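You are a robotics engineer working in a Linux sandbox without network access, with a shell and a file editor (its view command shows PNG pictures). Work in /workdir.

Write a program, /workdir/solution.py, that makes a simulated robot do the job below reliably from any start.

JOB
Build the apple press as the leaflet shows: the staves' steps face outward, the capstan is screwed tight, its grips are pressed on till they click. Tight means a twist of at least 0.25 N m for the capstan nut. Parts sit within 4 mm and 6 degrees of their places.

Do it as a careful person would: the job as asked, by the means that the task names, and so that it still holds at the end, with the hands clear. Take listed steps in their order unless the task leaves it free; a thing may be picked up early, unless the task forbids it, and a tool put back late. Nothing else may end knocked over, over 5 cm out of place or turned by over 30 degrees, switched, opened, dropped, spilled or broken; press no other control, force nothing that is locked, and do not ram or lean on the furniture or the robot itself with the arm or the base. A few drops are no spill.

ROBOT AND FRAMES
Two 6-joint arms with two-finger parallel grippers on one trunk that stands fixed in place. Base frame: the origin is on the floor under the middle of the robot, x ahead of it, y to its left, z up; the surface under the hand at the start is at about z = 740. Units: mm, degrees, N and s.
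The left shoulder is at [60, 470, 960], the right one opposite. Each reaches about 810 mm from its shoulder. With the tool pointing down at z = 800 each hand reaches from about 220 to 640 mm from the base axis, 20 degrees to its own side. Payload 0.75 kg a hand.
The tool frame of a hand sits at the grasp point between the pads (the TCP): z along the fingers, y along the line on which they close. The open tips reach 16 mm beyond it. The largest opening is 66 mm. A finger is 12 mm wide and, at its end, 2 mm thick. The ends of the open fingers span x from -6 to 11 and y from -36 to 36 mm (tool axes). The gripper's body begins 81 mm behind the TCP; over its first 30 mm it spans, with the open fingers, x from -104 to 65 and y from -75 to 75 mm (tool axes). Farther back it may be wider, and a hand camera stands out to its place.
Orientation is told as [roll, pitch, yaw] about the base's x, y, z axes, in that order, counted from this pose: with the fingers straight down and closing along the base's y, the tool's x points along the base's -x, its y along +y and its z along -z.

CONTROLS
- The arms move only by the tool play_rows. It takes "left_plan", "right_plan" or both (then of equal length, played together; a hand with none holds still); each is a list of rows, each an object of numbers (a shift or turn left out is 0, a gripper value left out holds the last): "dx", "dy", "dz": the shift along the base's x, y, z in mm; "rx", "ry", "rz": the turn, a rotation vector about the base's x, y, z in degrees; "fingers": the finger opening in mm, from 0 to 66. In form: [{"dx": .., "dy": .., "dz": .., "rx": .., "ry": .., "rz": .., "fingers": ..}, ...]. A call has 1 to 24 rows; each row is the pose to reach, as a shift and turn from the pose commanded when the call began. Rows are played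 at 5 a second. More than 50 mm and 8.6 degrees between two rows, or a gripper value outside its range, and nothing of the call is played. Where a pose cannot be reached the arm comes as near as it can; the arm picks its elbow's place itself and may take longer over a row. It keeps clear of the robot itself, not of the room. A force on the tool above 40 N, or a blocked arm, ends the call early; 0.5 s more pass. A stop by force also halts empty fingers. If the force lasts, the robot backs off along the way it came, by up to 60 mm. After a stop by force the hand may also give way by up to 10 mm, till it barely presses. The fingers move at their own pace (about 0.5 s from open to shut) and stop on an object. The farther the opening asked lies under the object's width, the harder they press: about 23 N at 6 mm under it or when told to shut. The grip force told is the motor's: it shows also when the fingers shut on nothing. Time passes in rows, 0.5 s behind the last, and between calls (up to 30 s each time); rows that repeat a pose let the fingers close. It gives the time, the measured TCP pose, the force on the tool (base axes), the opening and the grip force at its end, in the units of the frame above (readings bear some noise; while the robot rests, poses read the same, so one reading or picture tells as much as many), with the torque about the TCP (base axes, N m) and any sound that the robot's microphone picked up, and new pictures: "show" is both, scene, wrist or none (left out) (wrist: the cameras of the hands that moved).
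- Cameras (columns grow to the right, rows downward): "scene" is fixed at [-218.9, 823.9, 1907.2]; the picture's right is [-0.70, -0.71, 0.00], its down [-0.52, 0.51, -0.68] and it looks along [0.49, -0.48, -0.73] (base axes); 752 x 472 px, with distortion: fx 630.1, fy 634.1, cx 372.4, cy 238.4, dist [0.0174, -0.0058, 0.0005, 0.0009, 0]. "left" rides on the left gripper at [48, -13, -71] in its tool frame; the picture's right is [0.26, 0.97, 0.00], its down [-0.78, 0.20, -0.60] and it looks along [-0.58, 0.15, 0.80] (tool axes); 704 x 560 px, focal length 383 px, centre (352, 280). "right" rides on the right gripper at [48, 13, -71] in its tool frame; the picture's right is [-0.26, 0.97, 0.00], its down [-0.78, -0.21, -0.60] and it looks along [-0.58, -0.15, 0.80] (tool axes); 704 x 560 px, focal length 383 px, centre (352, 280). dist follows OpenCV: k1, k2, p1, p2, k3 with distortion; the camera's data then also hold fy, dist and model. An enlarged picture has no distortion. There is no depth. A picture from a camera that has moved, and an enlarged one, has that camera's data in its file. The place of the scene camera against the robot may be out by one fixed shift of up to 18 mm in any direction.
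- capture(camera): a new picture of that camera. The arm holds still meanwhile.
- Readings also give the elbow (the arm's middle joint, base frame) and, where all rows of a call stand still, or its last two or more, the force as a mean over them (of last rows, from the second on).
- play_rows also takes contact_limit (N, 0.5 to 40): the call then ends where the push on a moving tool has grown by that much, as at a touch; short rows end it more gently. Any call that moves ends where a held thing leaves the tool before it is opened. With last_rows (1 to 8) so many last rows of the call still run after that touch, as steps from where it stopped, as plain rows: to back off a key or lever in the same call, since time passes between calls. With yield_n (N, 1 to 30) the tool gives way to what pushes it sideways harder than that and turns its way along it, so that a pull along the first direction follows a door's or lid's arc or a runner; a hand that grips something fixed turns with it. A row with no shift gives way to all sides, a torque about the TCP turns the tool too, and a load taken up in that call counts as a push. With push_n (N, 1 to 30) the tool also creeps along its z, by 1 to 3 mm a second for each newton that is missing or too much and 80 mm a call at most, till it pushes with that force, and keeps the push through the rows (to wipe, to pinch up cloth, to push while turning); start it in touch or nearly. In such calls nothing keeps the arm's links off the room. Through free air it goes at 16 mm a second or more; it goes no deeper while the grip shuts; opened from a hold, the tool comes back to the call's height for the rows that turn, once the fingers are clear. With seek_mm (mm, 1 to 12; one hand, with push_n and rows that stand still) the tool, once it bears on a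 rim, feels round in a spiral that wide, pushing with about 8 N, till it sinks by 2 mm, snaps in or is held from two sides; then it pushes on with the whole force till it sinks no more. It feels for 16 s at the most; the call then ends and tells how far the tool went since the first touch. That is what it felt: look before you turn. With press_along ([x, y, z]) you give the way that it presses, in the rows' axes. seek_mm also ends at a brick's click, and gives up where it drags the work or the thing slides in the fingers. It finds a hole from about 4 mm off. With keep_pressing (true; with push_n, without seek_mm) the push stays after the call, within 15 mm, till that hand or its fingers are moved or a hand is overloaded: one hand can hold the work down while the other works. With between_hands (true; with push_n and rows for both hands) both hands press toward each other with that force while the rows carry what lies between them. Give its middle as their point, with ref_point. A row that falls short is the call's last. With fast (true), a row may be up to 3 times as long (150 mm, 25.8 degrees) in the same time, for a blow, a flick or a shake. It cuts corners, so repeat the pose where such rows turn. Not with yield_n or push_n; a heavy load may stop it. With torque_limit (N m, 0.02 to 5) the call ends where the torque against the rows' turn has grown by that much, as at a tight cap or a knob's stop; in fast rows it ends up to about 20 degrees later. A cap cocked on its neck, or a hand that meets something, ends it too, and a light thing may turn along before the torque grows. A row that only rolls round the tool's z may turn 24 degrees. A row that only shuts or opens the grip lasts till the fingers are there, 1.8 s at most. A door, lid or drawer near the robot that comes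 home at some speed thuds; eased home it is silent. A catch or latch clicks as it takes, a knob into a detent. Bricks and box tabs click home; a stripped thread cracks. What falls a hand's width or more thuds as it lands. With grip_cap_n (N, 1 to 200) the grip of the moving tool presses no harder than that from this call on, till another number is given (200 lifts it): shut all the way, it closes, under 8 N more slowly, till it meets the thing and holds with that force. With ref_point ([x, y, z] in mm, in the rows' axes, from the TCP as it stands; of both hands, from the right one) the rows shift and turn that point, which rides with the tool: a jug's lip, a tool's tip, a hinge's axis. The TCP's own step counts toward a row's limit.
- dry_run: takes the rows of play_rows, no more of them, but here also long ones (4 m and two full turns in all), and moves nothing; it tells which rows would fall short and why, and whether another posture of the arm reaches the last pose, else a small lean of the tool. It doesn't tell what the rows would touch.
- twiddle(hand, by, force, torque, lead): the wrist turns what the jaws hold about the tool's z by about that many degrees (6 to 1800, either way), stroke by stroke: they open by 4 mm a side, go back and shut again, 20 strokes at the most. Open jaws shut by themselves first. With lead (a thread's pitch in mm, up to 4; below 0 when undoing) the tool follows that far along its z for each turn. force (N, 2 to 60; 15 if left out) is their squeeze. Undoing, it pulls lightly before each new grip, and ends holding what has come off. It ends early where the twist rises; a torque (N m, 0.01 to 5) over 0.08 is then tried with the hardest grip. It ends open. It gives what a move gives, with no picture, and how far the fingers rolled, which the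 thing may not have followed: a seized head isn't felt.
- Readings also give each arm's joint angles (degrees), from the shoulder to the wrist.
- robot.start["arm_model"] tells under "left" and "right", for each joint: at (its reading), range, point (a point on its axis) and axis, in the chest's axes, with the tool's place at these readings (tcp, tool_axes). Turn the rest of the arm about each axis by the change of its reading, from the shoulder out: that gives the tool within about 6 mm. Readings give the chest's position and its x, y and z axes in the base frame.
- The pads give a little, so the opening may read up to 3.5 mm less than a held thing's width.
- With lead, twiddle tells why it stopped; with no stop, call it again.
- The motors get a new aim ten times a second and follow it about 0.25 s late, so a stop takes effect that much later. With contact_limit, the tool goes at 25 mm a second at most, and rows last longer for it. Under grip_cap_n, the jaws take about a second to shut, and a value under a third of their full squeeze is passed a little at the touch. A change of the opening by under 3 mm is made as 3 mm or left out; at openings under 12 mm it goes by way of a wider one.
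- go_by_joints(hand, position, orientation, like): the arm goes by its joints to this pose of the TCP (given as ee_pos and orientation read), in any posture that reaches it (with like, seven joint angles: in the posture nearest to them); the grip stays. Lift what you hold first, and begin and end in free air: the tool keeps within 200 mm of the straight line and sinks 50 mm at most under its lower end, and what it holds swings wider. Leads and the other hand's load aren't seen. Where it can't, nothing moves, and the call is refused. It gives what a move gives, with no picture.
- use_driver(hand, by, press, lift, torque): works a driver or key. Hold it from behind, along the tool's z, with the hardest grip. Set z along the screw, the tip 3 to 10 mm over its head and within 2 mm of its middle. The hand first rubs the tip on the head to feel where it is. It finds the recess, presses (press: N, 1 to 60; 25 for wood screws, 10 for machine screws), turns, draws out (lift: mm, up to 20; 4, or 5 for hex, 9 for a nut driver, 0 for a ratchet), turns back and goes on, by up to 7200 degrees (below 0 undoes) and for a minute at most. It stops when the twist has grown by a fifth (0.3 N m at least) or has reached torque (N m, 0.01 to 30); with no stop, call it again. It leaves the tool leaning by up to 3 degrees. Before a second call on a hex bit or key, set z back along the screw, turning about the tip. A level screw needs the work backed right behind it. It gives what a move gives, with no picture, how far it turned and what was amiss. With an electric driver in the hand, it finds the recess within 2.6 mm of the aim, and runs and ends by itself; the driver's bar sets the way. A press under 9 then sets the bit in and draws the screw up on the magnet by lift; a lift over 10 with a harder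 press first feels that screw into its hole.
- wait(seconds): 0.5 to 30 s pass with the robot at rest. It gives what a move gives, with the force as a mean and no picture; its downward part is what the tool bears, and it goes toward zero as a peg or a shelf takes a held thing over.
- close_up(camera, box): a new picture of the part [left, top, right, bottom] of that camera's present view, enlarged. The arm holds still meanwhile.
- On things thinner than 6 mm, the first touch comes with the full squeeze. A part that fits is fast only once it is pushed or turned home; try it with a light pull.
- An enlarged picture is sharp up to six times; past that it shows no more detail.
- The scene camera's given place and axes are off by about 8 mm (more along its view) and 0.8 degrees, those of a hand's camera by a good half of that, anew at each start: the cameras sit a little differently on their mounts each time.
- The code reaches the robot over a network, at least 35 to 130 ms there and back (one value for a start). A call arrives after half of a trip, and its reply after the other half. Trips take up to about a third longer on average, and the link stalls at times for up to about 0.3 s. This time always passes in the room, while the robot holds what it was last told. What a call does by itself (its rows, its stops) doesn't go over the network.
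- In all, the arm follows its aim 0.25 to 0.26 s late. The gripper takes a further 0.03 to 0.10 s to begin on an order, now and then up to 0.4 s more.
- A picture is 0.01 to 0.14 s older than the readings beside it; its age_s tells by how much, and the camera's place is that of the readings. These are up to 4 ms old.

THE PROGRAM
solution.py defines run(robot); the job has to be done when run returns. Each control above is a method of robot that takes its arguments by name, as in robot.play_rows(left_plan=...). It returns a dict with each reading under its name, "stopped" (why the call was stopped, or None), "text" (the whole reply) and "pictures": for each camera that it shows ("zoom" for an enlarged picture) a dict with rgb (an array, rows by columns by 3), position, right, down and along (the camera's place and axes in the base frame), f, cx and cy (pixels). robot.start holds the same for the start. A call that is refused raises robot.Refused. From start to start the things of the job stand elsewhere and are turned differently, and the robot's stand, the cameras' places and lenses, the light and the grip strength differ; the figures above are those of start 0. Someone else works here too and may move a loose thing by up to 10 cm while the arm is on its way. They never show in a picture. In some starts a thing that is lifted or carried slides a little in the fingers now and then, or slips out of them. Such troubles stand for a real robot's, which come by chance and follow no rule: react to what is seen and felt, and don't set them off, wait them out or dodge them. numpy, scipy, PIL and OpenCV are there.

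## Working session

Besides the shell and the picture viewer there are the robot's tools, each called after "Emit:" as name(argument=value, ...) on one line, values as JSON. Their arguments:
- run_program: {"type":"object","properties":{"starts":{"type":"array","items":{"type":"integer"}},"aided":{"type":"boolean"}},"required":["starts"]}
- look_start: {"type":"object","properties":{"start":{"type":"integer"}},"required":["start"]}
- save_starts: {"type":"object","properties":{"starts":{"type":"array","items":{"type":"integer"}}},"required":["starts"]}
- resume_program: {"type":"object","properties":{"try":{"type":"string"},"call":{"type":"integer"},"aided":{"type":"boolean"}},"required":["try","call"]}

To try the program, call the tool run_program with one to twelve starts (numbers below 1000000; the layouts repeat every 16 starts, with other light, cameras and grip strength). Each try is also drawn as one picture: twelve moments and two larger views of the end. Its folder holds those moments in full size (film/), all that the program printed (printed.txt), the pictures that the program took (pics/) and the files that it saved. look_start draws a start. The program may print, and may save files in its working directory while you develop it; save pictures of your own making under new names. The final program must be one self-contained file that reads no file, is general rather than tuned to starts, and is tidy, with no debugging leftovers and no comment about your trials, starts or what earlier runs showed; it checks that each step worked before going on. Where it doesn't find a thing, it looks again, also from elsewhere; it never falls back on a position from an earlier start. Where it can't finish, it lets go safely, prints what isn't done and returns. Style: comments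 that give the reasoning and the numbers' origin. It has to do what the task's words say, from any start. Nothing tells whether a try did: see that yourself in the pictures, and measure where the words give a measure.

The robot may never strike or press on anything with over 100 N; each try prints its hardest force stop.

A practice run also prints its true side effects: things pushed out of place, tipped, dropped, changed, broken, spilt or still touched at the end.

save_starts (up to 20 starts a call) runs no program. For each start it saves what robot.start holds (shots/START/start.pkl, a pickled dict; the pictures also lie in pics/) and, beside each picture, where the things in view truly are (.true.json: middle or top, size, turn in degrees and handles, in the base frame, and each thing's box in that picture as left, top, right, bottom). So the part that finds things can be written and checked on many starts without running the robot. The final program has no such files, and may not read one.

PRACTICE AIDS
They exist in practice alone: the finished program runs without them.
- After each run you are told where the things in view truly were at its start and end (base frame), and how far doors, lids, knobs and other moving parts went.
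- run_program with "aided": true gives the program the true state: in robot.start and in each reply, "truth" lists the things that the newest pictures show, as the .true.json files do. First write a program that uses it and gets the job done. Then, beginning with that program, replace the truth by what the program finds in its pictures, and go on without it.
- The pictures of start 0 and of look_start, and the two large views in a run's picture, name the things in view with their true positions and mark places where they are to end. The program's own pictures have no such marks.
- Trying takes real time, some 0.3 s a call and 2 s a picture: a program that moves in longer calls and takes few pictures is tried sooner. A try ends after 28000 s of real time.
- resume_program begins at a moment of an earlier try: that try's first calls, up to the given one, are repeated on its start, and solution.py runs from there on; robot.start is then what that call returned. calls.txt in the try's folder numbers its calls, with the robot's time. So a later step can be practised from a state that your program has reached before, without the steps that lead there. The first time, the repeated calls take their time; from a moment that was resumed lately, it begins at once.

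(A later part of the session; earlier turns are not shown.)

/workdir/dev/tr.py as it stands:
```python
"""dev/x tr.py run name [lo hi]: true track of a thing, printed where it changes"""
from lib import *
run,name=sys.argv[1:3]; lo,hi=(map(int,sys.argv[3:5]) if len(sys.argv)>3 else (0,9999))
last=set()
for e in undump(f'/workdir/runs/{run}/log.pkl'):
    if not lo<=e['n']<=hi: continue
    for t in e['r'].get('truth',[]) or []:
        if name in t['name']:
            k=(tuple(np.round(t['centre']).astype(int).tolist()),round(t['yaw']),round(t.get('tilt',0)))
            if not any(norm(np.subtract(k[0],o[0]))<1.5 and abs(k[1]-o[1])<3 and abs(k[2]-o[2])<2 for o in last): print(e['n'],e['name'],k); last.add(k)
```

```bash
cd /workdir
cat runs/038_*/printed.txt | grep -A2 "plan stave" | grep -A1 "genexpr> stave" | awk '/genexpr/{printf "%s ", $4} /^--/{printf "| "}' | fold -w 200; echo; echo flips; cat runs/038_*/printed.txt | grep "fit_any_way stave\|refit stave" | awk '$2=="refit"{printf "| "} {printf "%s ", substr($4,1,4)}' | fold -w 200; echo;  sed -n '/^== #328/,/^== #369/p' runs/038_start47/printed.txt | cut -c1-150
```

```text
0.76/188 0.49/190 | | 0.78/60 | 0.72/163 | 0.75/154 0.49/149 | | 0.90/179 0.58/189 | | 0.76/124 0.43/120 | | 0.92/97 0.56/105 | | 0.77/85 0.53/64 | | 0.72/142 | 0.87/159 0.53/152 | | 0.71/135 0.41/123
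 | | 0.76/169 0.51/153 | | 0.70/160 0.55/152 | | 0.78/165 0.56/181 | | 0.79/189 0.51/191 | | 0.83/101 0.49/126 | | 0.65/147 0.44/122 | | 0.56/148 | 0.88/146 0.50/148 | | 0.85/129 0.41/116 | | 0.90/133
 0.53/138 | | 0.84/102 | 0.82/131 0.71/131 | | 0.73/153 0.66/127 | | 0.70/150 0.50/138 | | 0.85/138 0.62/133 | | 0.86/97 0.41/120 | | 0.68/120 0.41/108 | | 0.78/118 | 0.73/133 0.45/138 | | 0.94/83 0.6
1/139 | | 0.82/189 0.74/163 | | 0.68/109 0.53/91 | | 0.72/119 0.47/95 | | 0.85/128 0.56/129 | | 0.79/113 | 0.91/186 0.60/188 | | 0.89/160 0.60/153 | | 0.86/174 0.58/175 | | 0.90/141 0.58/144 | | 0.85/
142 0.51/142 | | 0.90/140 0.58/142 | | 0.89/101 0.51/104 | | 0.92/156 0.53/167 | | 0.90/182 0.65/149 | | 0.92/168 0.65/131 | | 0.95/168 0.79/140 | | 0.75/188 0.47/178 | | 0.79/150 0.44/144 | | 0.94/15
5 0.51/148 | | 0.88/169 0.61/161 | | 0.98/75 0.52/103 | | 0.74/126 0.45/129 | | 0.86/153 0.54/162 | | 0.64/183 | 0.74/83 | 0.63/117 0.41/119 | | 0.64/159 0.42/160 | | 0.77/119 0.48/117 | | 0.70/147 0.
52/117 | | 0.92/116 0.57/145 | | 0.95/124 0.77/127 | | 0.75/171 0.47/189 | | 0.82/109 0.51/102 | | 0.79/94 0.44/91 | | 0.71/132 0.52/128 | | 0.77/130 | 0.74/165 0.44/151 | | 0.88/131 0.50/129 | | 0.78
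/183 0.67/179 | | 0.95/136 0.50/144 | | 0.90/139 0.52/144 | | 0.87/90 0.54/73 | | 0.84/150 0.50/141 | | 0.66/91 0.49/81 | | 0.80/136 0.48/124 | | 0.73/129 | 0.87/75 0.60/74 | | 0.96/68 0.60/77 | | 0.6
9/75 0.44/67 | | 0.97/115 0.68/140 | | 0.93/157 0.54/171 | | 0.85/140 0.50/145 | | 0.77/157 0.47/164 | | 0.88/180 0.58/189 | | 0.80/144 0.52/146 | | 0.82/191 0.55/189 | | 0.78/117 0.57/99 | | 0.82/131
 0.44/123 | | 0.86/168 0.69/138 | | 0.91/181 0.68/158 | | 0.80/189 0.58/179 | | 0.82/116 0.49/146 | | 0.50/154 | 0.57/191 | 0.49/168 | 0.52/118 | 0.80/105 0.80/103 | | 0.63/69 0.74/99 | | 0.64/106 0.6
9/105 | | 0.52/123 0.54/102 | | 0.68/126 0.68/122 | | 0.47/100 | 0.55/72 | 0.51/133 | 0.59/107 0.74/129 
flips
| 0.90 0.89 0.62 0.47 0.54 | 0.87 0.88 0.75 0.76 0.51 | 0.82 0.80 0.68 0.66 0.52 | 0.85 0.86 0.59 0.57 0.65 | 0.68 0.71 0.56 0.44 0.70 | 0.75 0.76 0.64 0.64 0.43 | 0.86 0.87 0.69 0.70 0.58 | 0.79 0.79
 0.64 0.66 0.44 | 0.89 0.88 0.73 0.73 0.56 | 0.74 0.74 0.56 0.56 0.40 | 0.64 0.64 0.61 0.61 0.35 | 0.84 0.85 0.68 0.70 0.53 | 0.74 0.73 0.62 0.48 0.39 | 0.83 0.83 0.68 0.70 0.37 | 0.84 0.80 0.68 0.68 
0.42 | 0.80 0.83 0.74 0.79 0.74 | 0.80 0.80 0.63 0.64 0.36 | 0.78 0.80 0.61 0.62 0.49 | 0.66 0.66 0.58 0.59 0.43 | 0.66 0.65 0.55 0.54 0.73 | 0.58 0.58 0.57 0.47 0.57 | 0.81 0.81 0.81 0.78 0.51 | 0.67
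 0.66 0.59 0.52 0.39 | 0.77 0.76 0.70 0.82 0.89 | 0.75 0.73 0.71 0.67 0.40 | 0.71 0.71 0.65 0.63 0.47 | 0.75 0.76 0.52 0.49 0.28 | 0.95 0.95 0.67 0.69 0.59 | 0.86 0.86 0.76 0.72 0.54 | 0.73 0.73 0.69 
0.69 0.43 | 0.82 0.82 0.63 0.66 0.67 | 0.81 0.81 0.79 0.75 0.68 | 0.94 0.93 0.76 0.81 0.55 | 0.78 0.79 0.69 0.69 0.47 | 0.81 0.81 0.65 0.63 0.43 | 0.91 0.92 0.77 0.81 0.62 | 0.87 0.86 0.74 0.71 0.60 |
 0.60 0.58 0.55 0.70 0.64 | 0.68 0.58 0.62 0.55 0.47 | 0.79 0.63 0.62 0.62 0.37 | 0.83 0.82 0.74 0.65 0.73 | 0.83 0.84 0.91 0.90 0.55 | 0.72 0.73 0.54 0.54 0.47 | 0.78 0.80 0.70 0.65 0.51 | 0.76 0.74 
0.75 0.74 0.47 | 0.75 0.77 0.75 0.70 0.49 | 0.92 0.92 0.74 0.73 0.47 | 0.89 0.89 0.74 0.73 0.58 | 0.88 0.87 0.67 0.65 0.70 | 0.86 0.88 0.74 0.72 0.56 | 0.93 0.92 0.79 0.76 0.61 | 0.87 0.87 0.74 0.74 0
.42 | 0.77 0.78 0.73 0.73 0.41 | 0.63 0.64 0.46 0.58 0.49 | 0.89 0.86 0.71 0.71 0.50 | 0.78 0.78 0.63 0.60 0.52 | 0.78 0.77 0.64 0.65 0.52 | 0.85 0.85 0.64 0.62 0.45 | 0.82 0.83 0.62 0.62 0.35 | 0.98 
0.98 0.76 0.74 0.72 | 0.77 0.78 0.66 0.71 0.48 | 0.79 0.78 0.62 0.62 0.36 | 0.77 0.78 0.64 0.64 0.54 | 0.74 0.74 0.65 0.63 0.52 | 0.70 0.70 0.72 0.69 0.52 | 0.46 | 0.44 | 0.61 0.50 0.58 0.55 0.31 | 0.
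50 0.47 0.49 0.44 0.42 | 0.51 0.50 0.36 0.53 0.25 | 0.81 0.59 0.53 0.56 0.26 | 0.53 0.53 0.48 0.48 0.41 
== #328 t=847 cpu=62 stand a stave in a slot (10)
  #328 plan stave left final 0.9 w 11 at [429. 317. 747.] lean 10/10
Trying to stand a stave in a slot: the left arm finds no free way.
checkpoint 328 trouble
== #328 t=847 cpu=65 stand a stave in a slot (10)
  #328 plan stave left final 0.7 w 11 at [429. 317. 747.] lean 10/10
     fit <genexpr> stave 0.52/118 [ 0.2  0.4 -0.5] [-0.   0.5 -0. ]
     fit approach stave 0.55/117 [-0.1  0.  -0.2] [-0.  -0.1 -0.1]
    #336 taken gap 9.9
     fit check_hold stave 0.55/92 [-1.1  0.7 -1.2] [0.6 0.4 0.1]
     fit sight_base base 0.32/116 [ 0.3 -0.1  0.1] [-0.  0. -0.]
    #345 down [0.6 0.3 2.1] gap 9.9
     fit refit stave 0.46/102 [ 0.3 -0.3  0.1] [-0.1 -0.3 -0.3]
     refit False [ 0.  65.9  0. ] yaw 90.0 [0. 0.]
     fit refit stave 0.44/125 [ 1.1 -0.3 -0.6] [-0.1  0.4 -0.4]
     refit False [ 0.  65.9  0. ] yaw 90.0 [0. 0.]
     fit refit stave 0.61/108 [ 0.7 -0.4 -0.3] [-0.2  0.6 -0.3]
     refit True [ 0.7 65.5 -0.3] yaw 89.7 [0.6 0.2]
     fit fit_any_way stave 0.50/356 [ 0.1 -0.1 -0.3] [ 0.  -0.1 -0.3]
     fit fit_any_way stave 0.58/277 [-0.1 -0.1 -0.2] [ 0.3 -0.5 -0. ]
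     fit fit_any_way stave 0.55/258 [ 0.  -0.1 -0.2] [-0.   0.1 -0.4]
     fit fit_any_way stave 0.31/341 [-0.4 -0.2 -0.2] [-0.4  0.6  0.4]
Trying to stand a stave in a slot: the stave isn't seen in its place.
checkpoint 353 trouble
== #353 t=906 cpu=70 stand a stave in a slot (10)
  #353 SEARCH stave (110, 220) [528. 173. 845.]
     plaus 0.56  0.57/345 3 [527. 174. 791.] [ 0.01 -0.    1.  ]
     plaus 0.62  0.56/309 3 [526. 173. 896.] [ 0.01  0.   -1.  ]
     plaus 0.56  0.57/356 3 [527. 174. 791.] [ 0.01 -0.    1.  ]
  #364 SEARCHED True [526.3 173.2 896.3] [ 0.01  0.   -1.  ] cpu 76
  #364 plan stave left RELAY>[510. 570.] [1. 0. 0.] 34.7 w 40 at [526. 173. 896.] lean 70/20
     fit <genexpr> stave 0.80/105 [ 1.3 -0.6 -1.6] [0.4 0.5 4.2]
     fit <genexpr> stave 0.80/103 [ 0.9 -1.1 -1.7] [0.8 0.2 4.2]
Trying to stand a stave in a slot: things round the stave aren't where they were.
checkpoint 369 trouble
== #369 t=964 cpu=81 stand a stave in a slot (10)
```

```bash
cd /workdir; wc src/*; ls runs | tail -20; nproc; free -g; df -h /workdir
```

```text
   113    497   3652 src/10_math.py
   113    700   5428 src/20_mesh.py
    87    627   4187 src/30_models.py
   113   1010   7002 src/35_kinds.py
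   271   1796  14463 src/40_vision.py
    76    517   4133 src/45_search.py
   158   1221  10114 src/47_hunt.py
   133    770   6681 src/50_kin.py
   227   1441  11574 src/55_arm.py
   162   1014   8707 src/60_space.py
   369   2294  19911 src/70_cell.py
   203   1561  12428 src/75_planning.py
   267   1472  13837 src/80_handling.py
   280   1783  14924 src/90_job.py
  2572  16703 137041 total
037_start24
037_start25
037_start26
037_start27
037_start28
037_start29
037_start30
037_start31
037_start32
037_start33
037_start34
037_start35
038_start38
038_start40
038_start41
038_start42
038_start43
038_start44
038_start45
038_start47
2
               total        used        free      shared  buff/cache   available
Mem:               3           0           3           0           0           3
Swap:              0           0           0
Filesystem      Size  Used Avail Use% Mounted on
/dev/vda        252G  4.0G   78G   5% /
```

```bash
cd /workdir; cat src/10_* src/30_* src/35_* src/60_*
```

```text
"""Builds the apple press with two soft arms.

The arms' readings are some degrees off, so each arm first calibrates itself on the
bolted-down press base. Parts are then found by colour and measured by fitting edge
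models to pictures: on the table, again in the fingers, and once more in their place.
The base lies beyond the reach of an upright hand, so every grasp is planned, leaning
as far as reach demands and checked against a height map of the table.

Lengths are mm. Angles are radians unless written with DEG. Poses are 4x4 matrices.
"""
import copy
import re
from collections import Counter, deque
from contextlib import suppress
from functools import cached_property, lru_cache, partial
from itertools import product

import cv2
import numpy as np
from scipy.optimize import least_squares
from scipy.sparse.csgraph import dijkstra
from scipy.spatial import KDTree
from scipy.spatial.transform import Rotation

DEG = np.pi / 180
HANDS = ("left", "right")
UP = np.array([0.0, 0.0, 1.0])
RANDOM = np.random.default_rng(0)


class Trouble(Exception):
    """A step didn't work; the message says what was seen or felt."""


# ---------------------------------------------------------------- poses

def pose(rotation=np.eye(3), position=(0, 0, 0)):
    """Poses from rotations and positions; like most helpers here it takes stacks too."""
    rotation, position = np.asarray(rotation), np.asarray(position)
    result = np.zeros(np.broadcast_shapes(rotation.shape[:-2], position.shape[:-1]) + (4, 4))
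    result[..., :3, :3], result[..., :3, 3], result[..., 3, 3] = rotation, position, 1
    return result


def turn(axis, angle):
    """The pose that turns about the x (0), y (1) or z (2) axis."""
    i, j = (axis + 1) % 3, (axis + 2) % 3
    result = np.zeros(np.shape(angle) + (4, 4))
    result[..., axis, axis] = result[..., 3, 3] = 1
    result[..., i, i] = result[..., j, j] = np.cos(angle)
    result[..., j, i] = np.sin(angle)
    result[..., i, j] = -np.sin(angle)
    return result


def shift(x=0.0, y=0.0, z=0.0):
    return pose(position=np.stack(np.broadcast_arrays(x, y, z), -1))


def inverse(frame):
    back = np.swapaxes(frame[..., :3, :3], -1, -2)
    return pose(back, -(back @ frame[..., :3, 3:])[..., 0])


def place(frame, points):
    """Points (n, 3) given in a frame, as seen from outside it."""
    return points @ np.swapaxes(frame[..., :3, :3], -1, -2) + frame[..., None, :3, 3]


def nudge(step):
    """The pose for a shift and a rotation vector."""
    step = np.asarray(step, float)
    return pose(Rotation.from_rotvec(step[..., 3:]).as_matrix(), step[..., :3])


def step_of(frame):
    """The shift and rotation vector of a pose: the reverse of nudge."""
    return np.concatenate([frame[..., :3, 3], Rotation.from_matrix(frame[..., :3, :3]).as_rotvec()], -1)


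def norm(vectors):
    return np.linalg.norm(vectors, axis=-1)


def unit(vectors):
    return vectors / (norm(vectors)[..., None] + 1e-12)


def dot(a, b):
    return (a * b).sum(-1)


def angle_between(a, b):
    return np.arccos(np.clip(dot(unit(a), unit(b)), -1, 1))


def wrap(angle, period=2 * np.pi):
    return (angle + period / 2) % period - period / 2


def yaw_of(frame):
    return np.arctan2(frame[..., 1, 0], frame[..., 0, 0])


def spread(*sizes):
    """A covariance from standard deviations: three shifts in mm, three turns in degrees."""
    return np.diag((np.array(sizes, float) * [1, 1, 1, DEG, DEG, DEG]) ** 2)


def respread(covariance, frame):
    """A pose's covariance in its own axes, from one given in the axes that it stands in."""
    axes = np.kron(np.eye(2), frame[:3, :3].T)
    return axes @ covariance @ axes.T


# ---------------------------------------------------------------- the things of the job
# Sizes were measured by laying these shapes over enlarged pictures. Each part's origin
# is the middle of its underside as it sits in the finished press.

BOWL_FLOOR = 52.0  # above the table
SPINDLE_TOP = 119.0  # this and the next above the bowl's floor
SLOT_TOP = 18.0
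SLOT_RADIUS = 65.9
STAVE_STEP, STAVE_TOP = 89.0, 105.0
BAR_TOP, PIN_TOP, PIN_RADIUS = 18.3, 34.0, 60.1  # on the capstan nut
GRIP_TOP = 40.2
RACK_TOP = 19.0


def disc(radius, height, bevel=0.8, bore=7.6):
    """Profile of a ring with bevelled outer edges."""
    return [(bore, 0), (radius - bevel, 0), (radius, bevel), (radius, height - bevel),
            (radius - bevel, height), (bore, height), (bore, 0)]


def base_shape():
    """The press base, from the floor of its bowl: a rim, two eight-sided walls with the slots between, the spindle."""
    def in_corner(points):
        bearing = wrap(np.arctan2(points[:, 1], points[:, 0]), 45 * DEG)
        return (abs(np.sin(bearing)) * norm(points[:, :2]) > 17) & (abs(norm(points[:, :2]) - 69) < 9)

    bowl = lathe([(0, -10), (98.6, -10), (98.6, 15), (97.6, 16), (91.6, 16), (91.6, 0), (0, 0)], 64, 12)
    outer = lathe([(77, 0), (77, SLOT_TOP), (73.6, SLOT_TOP), (71.8, 16), (71.8, 0)], 8, 7)
    inner = lathe([(60, 0), (60, 16), (58.4, SLOT_TOP), (55.8, SLOT_TOP), (55.8, 0)], 8, 7)
    spindle = lathe([(6.9, 0), (6.9, SPINDLE_TOP - 5), (5, SPINDLE_TOP), (0, SPINDLE_TOP)], 32, 7)
    foot = box(60, 122, -12, 12, -BOWL_FLOOR, -40) + box(60, 97, -9, 9, -40, -10)
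    spout = box(-136, -95, -7, 7, -37, -2)
    return ((bowl + outer + inner).without_edges(lambda points: in_corner(points) | (points[:, 2] < 14))
            + spindle + (foot.around(3) + spout).without_edges())


def rack_shape():
    """A plate with four grooves along y, and two tabs that bolt it down."""
    groove = box(6.6, 13.5, -73, 73, 6, RACK_TOP).around(2)
    plate = box(-85, 85, -75, 75, 0, 6) + box(-13, 13, -101, 101, 0, 5).without_edges()
    return sum((groove.moved(shift(x)) for x in (-69, -23, 23, 69)), plate)


def stave_shape():
    """A stave; its step faces along x."""
    return stack([(-5.5, outside, -20, 20, height) for outside, height in
                  ((5.5, 0), (5.5, STAVE_STEP), (1.5, STAVE_STEP), (1.5, 101), (-1.5, STAVE_TOP))], 3.0)


def nut_shape():
    """The capstan nut; its bar lies along x."""
    pin = lathe([(4, BAR_TOP), (4, PIN_TOP - 0.8), (3.2, PIN_TOP), (0, PIN_TOP)], 24, 2.0).moved(shift(PIN_RADIUS))
    bar = box(10, 72.6, -8.1, 8.1, 10, BAR_TOP - 0.2).without_edges(lambda points: points[:, 0] < 16)
    return lathe(disc(14.8, 22, 0.5, 7.4)) + (bar + pin).around(2)


def grip_shape():
    """A grip with its hole down and its tapered, closed end up."""
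    return lathe([(0, 17), (4.2, 17), (4.2, 1.3), (5.5, 0), (11.3, 0), (12, 0.7), (11.9, 16.5), (12.8, 33),
                  (12, 35), (7, GRIP_TOP), (0, GRIP_TOP)], 32, 2.0)


def finger_shape():
    """The finger on the tool's +y side with the jaws shut, in tool axes."""
    return stack([(-19, 19, 8, 24, -81), (-20, 20, 7, 24, -66), (-25, 27, 5.5, 25, -59), (-24.5, 29.5, 4.5, 25, -50),
                  (-20, 19.5, 4, 21.5, -36), (-5, 7.5, 0, 2.3, 16)])


def palm_shape(hand):
    """The rest of a hand: the jaws' rail, the motor and wrist, the camera, and the box on its back."""
    lens = box(-9, 9, -9, 9, -19, -1).moved(camera_mount(hand))
    back = box(-23, 23, -22, 22, -13, 13).moved(shift(-81, 0, -118) @ turn(1, 25 * DEG))
    return (box(-20, 20, -75, 75, -102, -79) + box(-28, 28, -28, 28, -215, -102) + lens + back
            + box(-60, -28, -20, 20, -140, -118) + box(20, 52, -18, 18, -100, -84))


def camera_mount(hand):
    """The camera's stated place: 50 mm off the tool's axis, 14.8 degrees round it, tipped in by 36.6."""
    return (turn(2, (-14.8 if hand == "left" else 14.8) * DEG) @ shift(50, 0, -71)
            @ turn(1, -36.6 * DEG) @ turn(2, 90 * DEG))


BASE, RACK = base_shape(), rack_shape()
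RACK_PLACES = np.array([shift(x, y, 6) for x in (-69, -23, 23, 69) for y in (-40, 40)])
FINGERS = (finger_shape(), finger_shape().mirrored())


# ---------------------------------------------------------------- kinds of parts

TOOL_DOWN = np.diag([-1.0, 1, -1, 1])
ROUND = 24  # a round part counts as having this many like sides
LEANS = np.arange(-70, 71, 10) * DEG
UPRIGHT = np.eye(4)
MAP_STEP = 3.0
TIP = np.array([1.25, 0, 16])  # between the fingers' ends, in tool axes
PAD = TIP - [0, 0, 4]


class Kind:
    """A kind of part: how it looks, how it may lie and where it may then be pinched.

    Each way of lying, the usual one first, is the part's pose on a table and a list of
    pinches. A pinch is (x, y, z) of the point between the pads, the bearing in degrees of
    the line on which they close, counted from y, and the part's width there.
    """

    def __init__(self, name, shape, paint, sides, mass, *ways):
        self.name, self.shape, self.paint, self.sides, self.mass, self.ways = name, shape, paint, sides, mass, ways
        self.rests = np.array([rest for rest, _ in ways])
        self.likes = turn(2, np.arange(sides) * 2 * np.pi / sides)
        self.points, self.normals = shape.surface(5.0)
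        self.skin = KDTree(shape.surface(1.5)[0])
        # The half turns about its middle that leave it in much the same space, but not looking the same.
        about_x = shift(*shape.middle) @ turn(0, np.pi) @ shift(*-shape.middle)
        self.reversible = self.skin.query(place(about_x, self.points))[0].max() < 1.5
        self.flips = np.array([UPRIGHT] + [turn(axis, np.pi) for axis in range(0 if self.reversible else 3 if sides == 1 else 1)])

    def plain(self, frame):
        """Of the poses in which the part looks just the same, the one that is most like its ways of lying."""
        if self.reversible and frame[2, 2] < 0:
            frame = frame @ shift(*self.shape.middle) @ turn(0, np.pi) @ shift(*-self.shape.middle)
        if self.sides == ROUND:
            return frame @ turn(2, np.arctan2(-frame[2, 1], -frame[2, 0]))
        return frame @ self.likes[(self.rests[:, 2, :3] @ (frame[2, :3] @ self.likes[:, :3, :3]).T).max(0).argmax()]

    def astray(self, frame, places):
        """How far the part lies at its worst from each of some places; a round part's spin doesn't count."""
        marks = self.points if self.sides < ROUND else self.shape.middle + np.outer([-1, 1], UP) * self.shape.radius
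        return norm(place(frame, marks) - place(places, marks)).max(-1)

    def is_level(self, frame):
        return angle_between(self.rests[:, 2, :3], frame[2, :3]).min() < 3 * DEG

    @cached_property
    def grasps(self):
        """Tool poses in the part's frame, each pinch leaning by steps about its line; the widths; and a cost for the unusual ones.

        A leaning finger bites with its lower corner, so that it reaches about 5 mm under the pinch at any lean.
        """
        corner = shift(3 * np.clip(LEANS / (20 * DEG), -1, 1))
        frames, widths, costs = zip(*[
            (inverse(rest) @ shift(x, y, z) @ turn(2, bearing * DEG) @ TOOL_DOWN @ turn(1, LEANS) @ corner @ shift(*-PAD),
             width, 0.6 * (way > 0))
            for way, (rest, pinches) in enumerate(self.ways) for x, y, z, bearing, width in pinches])
        return np.concatenate(frames), np.repeat(widths, len(LEANS)), np.repeat(costs, len(LEANS))

    @cached_property
    def footprints(self):
        """Per way of lying, the height of its upper side and its pattern from above at each yaw."""
        result = []
        for rest in self.rests:
            upper = place(rest, self.points[self.normals @ rest[2, :3] > 0.5])
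            period = 2 * np.pi / self.sides if rest[2, 2] > 0.9 else 2 * np.pi
            yaws = np.arange(0, period, 8 / self.shape.radius if period > 0.3 else 1)
            result.append((np.median(upper[:, 2]), [(frame, self.pattern(frame)) for frame in turn(2, yaws) @ rest]))
        return result

    def pattern(self, frame):
        """A filter that gives the mean over the part, less half the mean over a band around it."""
        half = int(self.shape.radius / MAP_STEP) + 5
        fine = np.zeros((4 * (2 * half + 1),) * 2, np.uint8)
        for face in place(frame, self.shape.faces)[..., 1::-1]:
            cv2.fillConvexPoly(fine, np.round(4 * (face / MAP_STEP + half) + 1.5).astype(np.int32), 1)
        distance = cv2.distanceTransform(1 - fine, cv2.DIST_L2, 3) * MAP_STEP / 4
        inside, band = distance == 0, (distance > 4) & (distance < 11)
        return 16 * cv2.resize(inside / inside.sum() - 0.5 * band / band.sum(), None, fx=0.25, fy=0.25,
                               interpolation=cv2.INTER_AREA)


def lying(height, middle, tip=90):
    """A part tipped over about y, with a point of its axis at a height above the origin."""
    return shift(z=height) @ turn(1, tip * DEG) @ shift(z=-middle)


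STRAINER = Kind("strainer plate", lathe([(7.6, 0), (53, 0), (53, 2), (14.2, 2)] + disc(14.2, 14, 0.4)[3:]),
                "steel", ROUND, 0.05, (UPRIGHT, [(0, 0, 9.5, 0, 28.4)]))
BOARD = Kind("pressing board", lathe(disc(53, 16)[:5] + [(20, 16)] + disc(20, 28)[3:]),
             "pale wood", ROUND, 0.1, (UPRIGHT, [(0, 0, 23.5, 0, 40)]))
SPACER = Kind("spacer block", lathe(disc(26, 26)), "dark wood", ROUND, 0.04,
              (UPRIGHT, [(0, 0, 14, 0, 52)]), (lying(26, 13), [(0, 0, 24, 0, 52)]))
COLLAR = Kind("thrust collar", lathe(disc(19, 9)), "brass", ROUND, 0.04, (UPRIGHT, [(0, 0, 7.3, 0, 38)]))
STAVE = Kind("stave", stave_shape(), "dark wood", 1, 0.03,
             (UPRIGHT, [(x, y, z, bearing, width) for x, z, width in ((-2, 96.5, 7), (0, 80, 11))
                        for y in (-11, 0, 11) for bearing in (90, 270)]
              + [(x, 0, z, bearing, 40) for x, z in ((-2, 96), (0, 80)) for bearing in (0, 180)]),
             *[(lying(height, 52) @ turn(2, roll * DEG), [(x, 0, z, bearing, width) for x in along for bearing in (0, 180)])
               for height, along, z, width, rolls in ((5.5, (-34, 0, 24, 40), 7.3, 40, (0, 180)), (20, (-34, 0, 26), 30, 11, (90, 270)))
               for roll in rolls])
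HOOP = Kind("basket hoop", lathe([(69.3, 0), (72.5, 0), (72.5, 16), (69.3, 16), (68.3, 15), (68.3, 1), (69.3, 0)], 8),
            "iron", 8, 0.08, (UPRIGHT, [(70.4, y, 12, bearing, 4.2) for y in (-14, 0, 14) for bearing in (90, 270)]))
NUT = Kind("capstan nut", nut_shape(), "red", 2, 0.08,
           (UPRIGHT, [(0, 0, 14, bearing, 29.6) for bearing in (-25, -12, 0, 12, 25)]
            + [(PIN_RADIUS, 0, 26, bearing, 8) for bearing in range(0, 360, 30)]),
           (lying(14.8, 11) @ turn(2, 90 * DEG), [(16, y, 14.8, 0, 8) for y in (-PIN_RADIUS, PIN_RADIUS)]))
GRIP = Kind("capstan grip", grip_shape(), "black", ROUND, 0.015,
            (lying(12.4, 20, 88), [(5, 0, 12, 0, 25), (0, 0, 13, 90, 40)]), (UPRIGHT, [(0, 0, 26, 0, 25)]))
FULL_RACK = Kind("stave rack", sum((STAVE.shape.moved(frame) for frame in RACK_PLACES), RACK), "any wood", 1, 0, (UPRIGHT, []))
PAINT_OF = {BASE: "red", **{kind.shape: kind.paint for kind in (STRAINER, HOOP, COLLAR, NUT, GRIP)}}  # all else is wooden


# ---------------------------------------------------------------- free space

class Relief:
    """The height of everything on the table, on a 1 mm grid, and the same grown sideways by several reaches."""

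    CORNER, SIZE = np.array([150, -900]), np.array([850, 1750])
    REACHES = np.array([0, 1, 2, 3, 4, 6, 8, 11, 15, 20, 25])
    FAR = 25.0

    def __init__(self, table, things):
        self.table = table
        top = np.zeros(self.SIZE[::-1], np.int16)  # in quarter millimetres
        faces = [place(frame, shape.faces[shape.normals @ frame[2, :3] > 0.01]) for shape, frame in things]
        for face in sorted(np.concatenate(faces), key=lambda face: face[:, 2].max()):
            corners = np.round((face[:, :2] - self.CORNER) * 16).astype(np.int32)
            cv2.fillConvexPoly(top, corners, max(int(4 * (face[:, 2].max() - table)), 0), shift=4)
        layers = []
        for reach in range(self.REACHES[-1] + 1):
            if reach in self.REACHES:
                layers.append(top)
            top = cv2.dilate(top, cv2.getStructuringElement(cv2.MORPH_RECT if reach % 2 else cv2.MORPH_CROSS, (3, 3)))
        self.layers = cv2.merge(layers).reshape(-1, len(layers))

    def cells(self, points):
        index = np.clip(points[..., :2] - self.CORNER + 0.5, 0, self.SIZE - 1).astype(np.int32)
        return index[..., 1] * self.SIZE[0] + index[..., 0]

    def height(self, points, layer=0):
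        return self.table + self.layers[self.cells(points), layer] / 4

    def clearance(self, points):
        """Each point's distance from the nearest thing, up to FAR; below zero inside one."""
        cells, level = self.cells(points), points[..., 2] - self.table
        near = level - self.layers[cells, -1] / 4 < self.FAR
        above = (level[near, None] - self.layers[cells[near]] / 4).astype(np.float32)
        beside = np.hypot(np.maximum(above[:, 1:], 0), (self.REACHES[:-1] + 0.5).astype(np.float32)).min(1)
        result = np.full(level.shape, self.FAR)
        result[near] = np.minimum(np.minimum(above[:, 0], beside), self.FAR)
        return result

    def shows(self, eyes, points):
        """Whether the line from each point to its eye runs free."""
        heading = unit(eyes - points)[..., None, :]
        along = points[..., None, :] + heading * np.r_[8:60:5, 60:200:9][:, None]
        return (along[..., 2] > self.height(along)).all(-1)


class Around:
    """The room round a part, which a height map would fill in under it."""

    def __init__(self, relief, part):
        self.relief, self.part = relief, part

    def clearance(self, points):
        local, shape = place(inverse(self.part.frame), points), self.part.kind.shape
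        near, result = norm(local - shape.middle) < shape.radius + 8, self.relief.clearance(points)
        result[near] = np.minimum(result[near], self.part.kind.skin.query(local[near], distance_upper_bound=8)[0] - 2)
        return result


class Body:
    """Points on an arm and what it carries, to try against a relief."""

    def __init__(self, arm):
        self.arm = arm
        self.fingers = np.concatenate([finger.surface(5.0)[0] + [0, side * 1e-3, 0] for finger, side in zip(FINGERS, (1, -1))])
        self.palm = palm_shape(arm.hand).surface(11.0)[0]
        self.forearm = box(-28, 28, -32, 32, -200, 25).surface(22.0)[0]

    def room(self, relief, joints, gap):
        """At each posture, the fingers' clearance and that of the rest. The farther from the fingertips, the more room is kept."""
        gap = np.broadcast_to(gap, len(joints))
        if len(joints) > 300:  # in portions, to spare memory
            return np.hstack([self.room(relief, joints[k:k + 300], gap[k:k + 300]) for k in range(0, len(joints), 300)])
        _, _, wrist, _, tool = self.arm.geometry.links(joints)
        fingers = self.fingers + np.sign(self.fingers[:, 1:2]) * [0, 0.5, 0] * gap[:, None, None]
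        near, far = ((relief.clearance(place(tool, points)) - 0.03 * np.maximum(-points[..., 2], 0)).min(-1)
                     for points in (fingers, self.palm))
        return near, np.minimum(far, relief.clearance(place(wrist, self.forearm)).min(-1) - 8)

    def clearance(self, relief, joints, gap, cargo=np.zeros((0, 3))):
        """The least clearance at each posture, with points that the hand carries.

        The lowest 30 mm over the table count as taken, since a part may have been moved there unseen.
        """
        points = place(self.arm.geometry.tool(joints), np.r_[cargo, [TIP]])
        return np.min([*self.room(relief, joints, gap), relief.clearance(points).min(-1),
                       points[..., 2].min(-1) - relief.table - 30], 0)

    def route(self, relief, goal, gap, cargo=np.zeros((0, 3)), margin=16.0):
        """Corners of a free way in joint space, from a road map whose legs are tried only when used."""
        arm, start = self.arm, self.arm.joints
        ends = np.array([start, goal])
        tight = self.clearance(relief, ends, gap, cargo) - 1.5

        def free(first, second):
            path = first + (second - first) * np.linspace(0, 1, int(arm.distance(first, second) / 12) + 3)[:, None]
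            # Near an end that is itself in a tight place, the margin starts from what there is.
            needed = np.minimum((tight + 0.2 * arm.distance(path[:, None], ends)).min(1), margin)
            return (self.clearance(relief, path, gap, cargo) >= needed).all()

        if free(start, goal):
            return [goal]
        raised = [arm.geometry.joints(shift(z=rise) @ arm.geometry.tool(ends)) for rise in (30, 60, 100, 150, 220)]
        between = start + (goal - start) * RANDOM.uniform(-0.1, 1.1, (300, 1)).clip(0, 1)
        between += (RANDOM.normal([0, -12, 3, 0, -4, 0], [8, 12, 14, 12, 14, 14], (300, 6))
                    * RANDOM.uniform(0.3, 1.5, (300, 1)) * DEG)
        nodes = np.concatenate(raised + [between])
        nodes = nodes[arm.allows(nodes)]
        nodes = np.r_[ends, nodes[self.clearance(relief, nodes, gap, cargo) > margin]]
        cost, tried = arm.distance(nodes[:, None], nodes) + 60, set()
        cost[0, 1] = np.inf
        for _ in range(500):
            before = dijkstra(cost, indices=0, return_predecessors=True)[1]
            chain = [1]
            while chain[0] > 0:
                chain.insert(0, before[chain[0]])
            if chain[0] < 0:
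                break
            for leg in zip(chain, chain[1:]):
                if leg not in tried and not free(*nodes[list(leg)]):
                    cost[leg] = np.inf
                    break
                tried.add(leg)
            else:
                return list(nodes[chain[1:]])
        raise Trouble(f"the {arm.hand} arm finds no free way")


def finger_occluders(tool, gap):
    """The fingers, a little nearer to the camera and to each other than they are, so that their edges are hidden too."""
    return [(finger, tool @ shift(0.6, side * (gap / 2 - 0.7), 0.7)) for finger, side in zip(FINGERS, (1, -1))] + [
        (finger, tool @ shift(0.6, side * (gap / 2 + 0.7), 0.7)) for finger, side in zip(FINGERS, (1, -1))]


def vantage_points(arm, targets, distances, elevations, count=4000):
    """Random reachable postures whose camera has one of the targets in the part of its picture above the fingers."""
    targets = np.atleast_2d(targets)
    targets = targets[RANDOM.integers(len(targets), size=count)]
    bearing, roll = RANDOM.uniform(-np.pi, np.pi, (2, count))
    looking = (pose(position=targets) @ turn(2, bearing) @ turn(1, (90 + RANDOM.uniform(*elevations, count)) * DEG)
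               @ turn(2, roll) @ shift(z=-RANDOM.uniform(*distances, count)))
    cameras = looking @ turn(1, RANDOM.normal(0, 4, count) * DEG) @ turn(0, -RANDOM.uniform(12, 22, count) * DEG)
    joints = arm.geometry.joints(cameras @ inverse(arm.calibration.mount(arm.hand)))
    return joints[arm.allows(joints)]


def in_view(arm, joints, points, relief=None):
    """Per posture and point, whether the camera would show it past the open fingers."""
    mount, tools = arm.calibration.mount(arm.hand), arm.geometry.tool(joints)
    in_tool = place(inverse(tools), points)
    local = place(inverse(mount), in_tool)
    # The picture spans 0.92 and 0.73 of the distance to either side; a margin is left for the arm's errors.
    seen = (abs(local[..., 0]) < 0.85 * local[..., 2]) & (abs(local[..., 1]) < 0.67 * local[..., 2])
    for finger, frame in finger_occluders(np.eye(4), OPEN - 6)[:2]:
        seen[seen] = ~finger.hides(mount[:3, 3] - frame[:3, 3], in_tool[seen] - frame[:3, 3])
    if relief:
        posture, point = np.nonzero(seen)
        seen[seen] = relief.shows((tools @ mount)[posture, :3, 3], points[point])
    return seen
```

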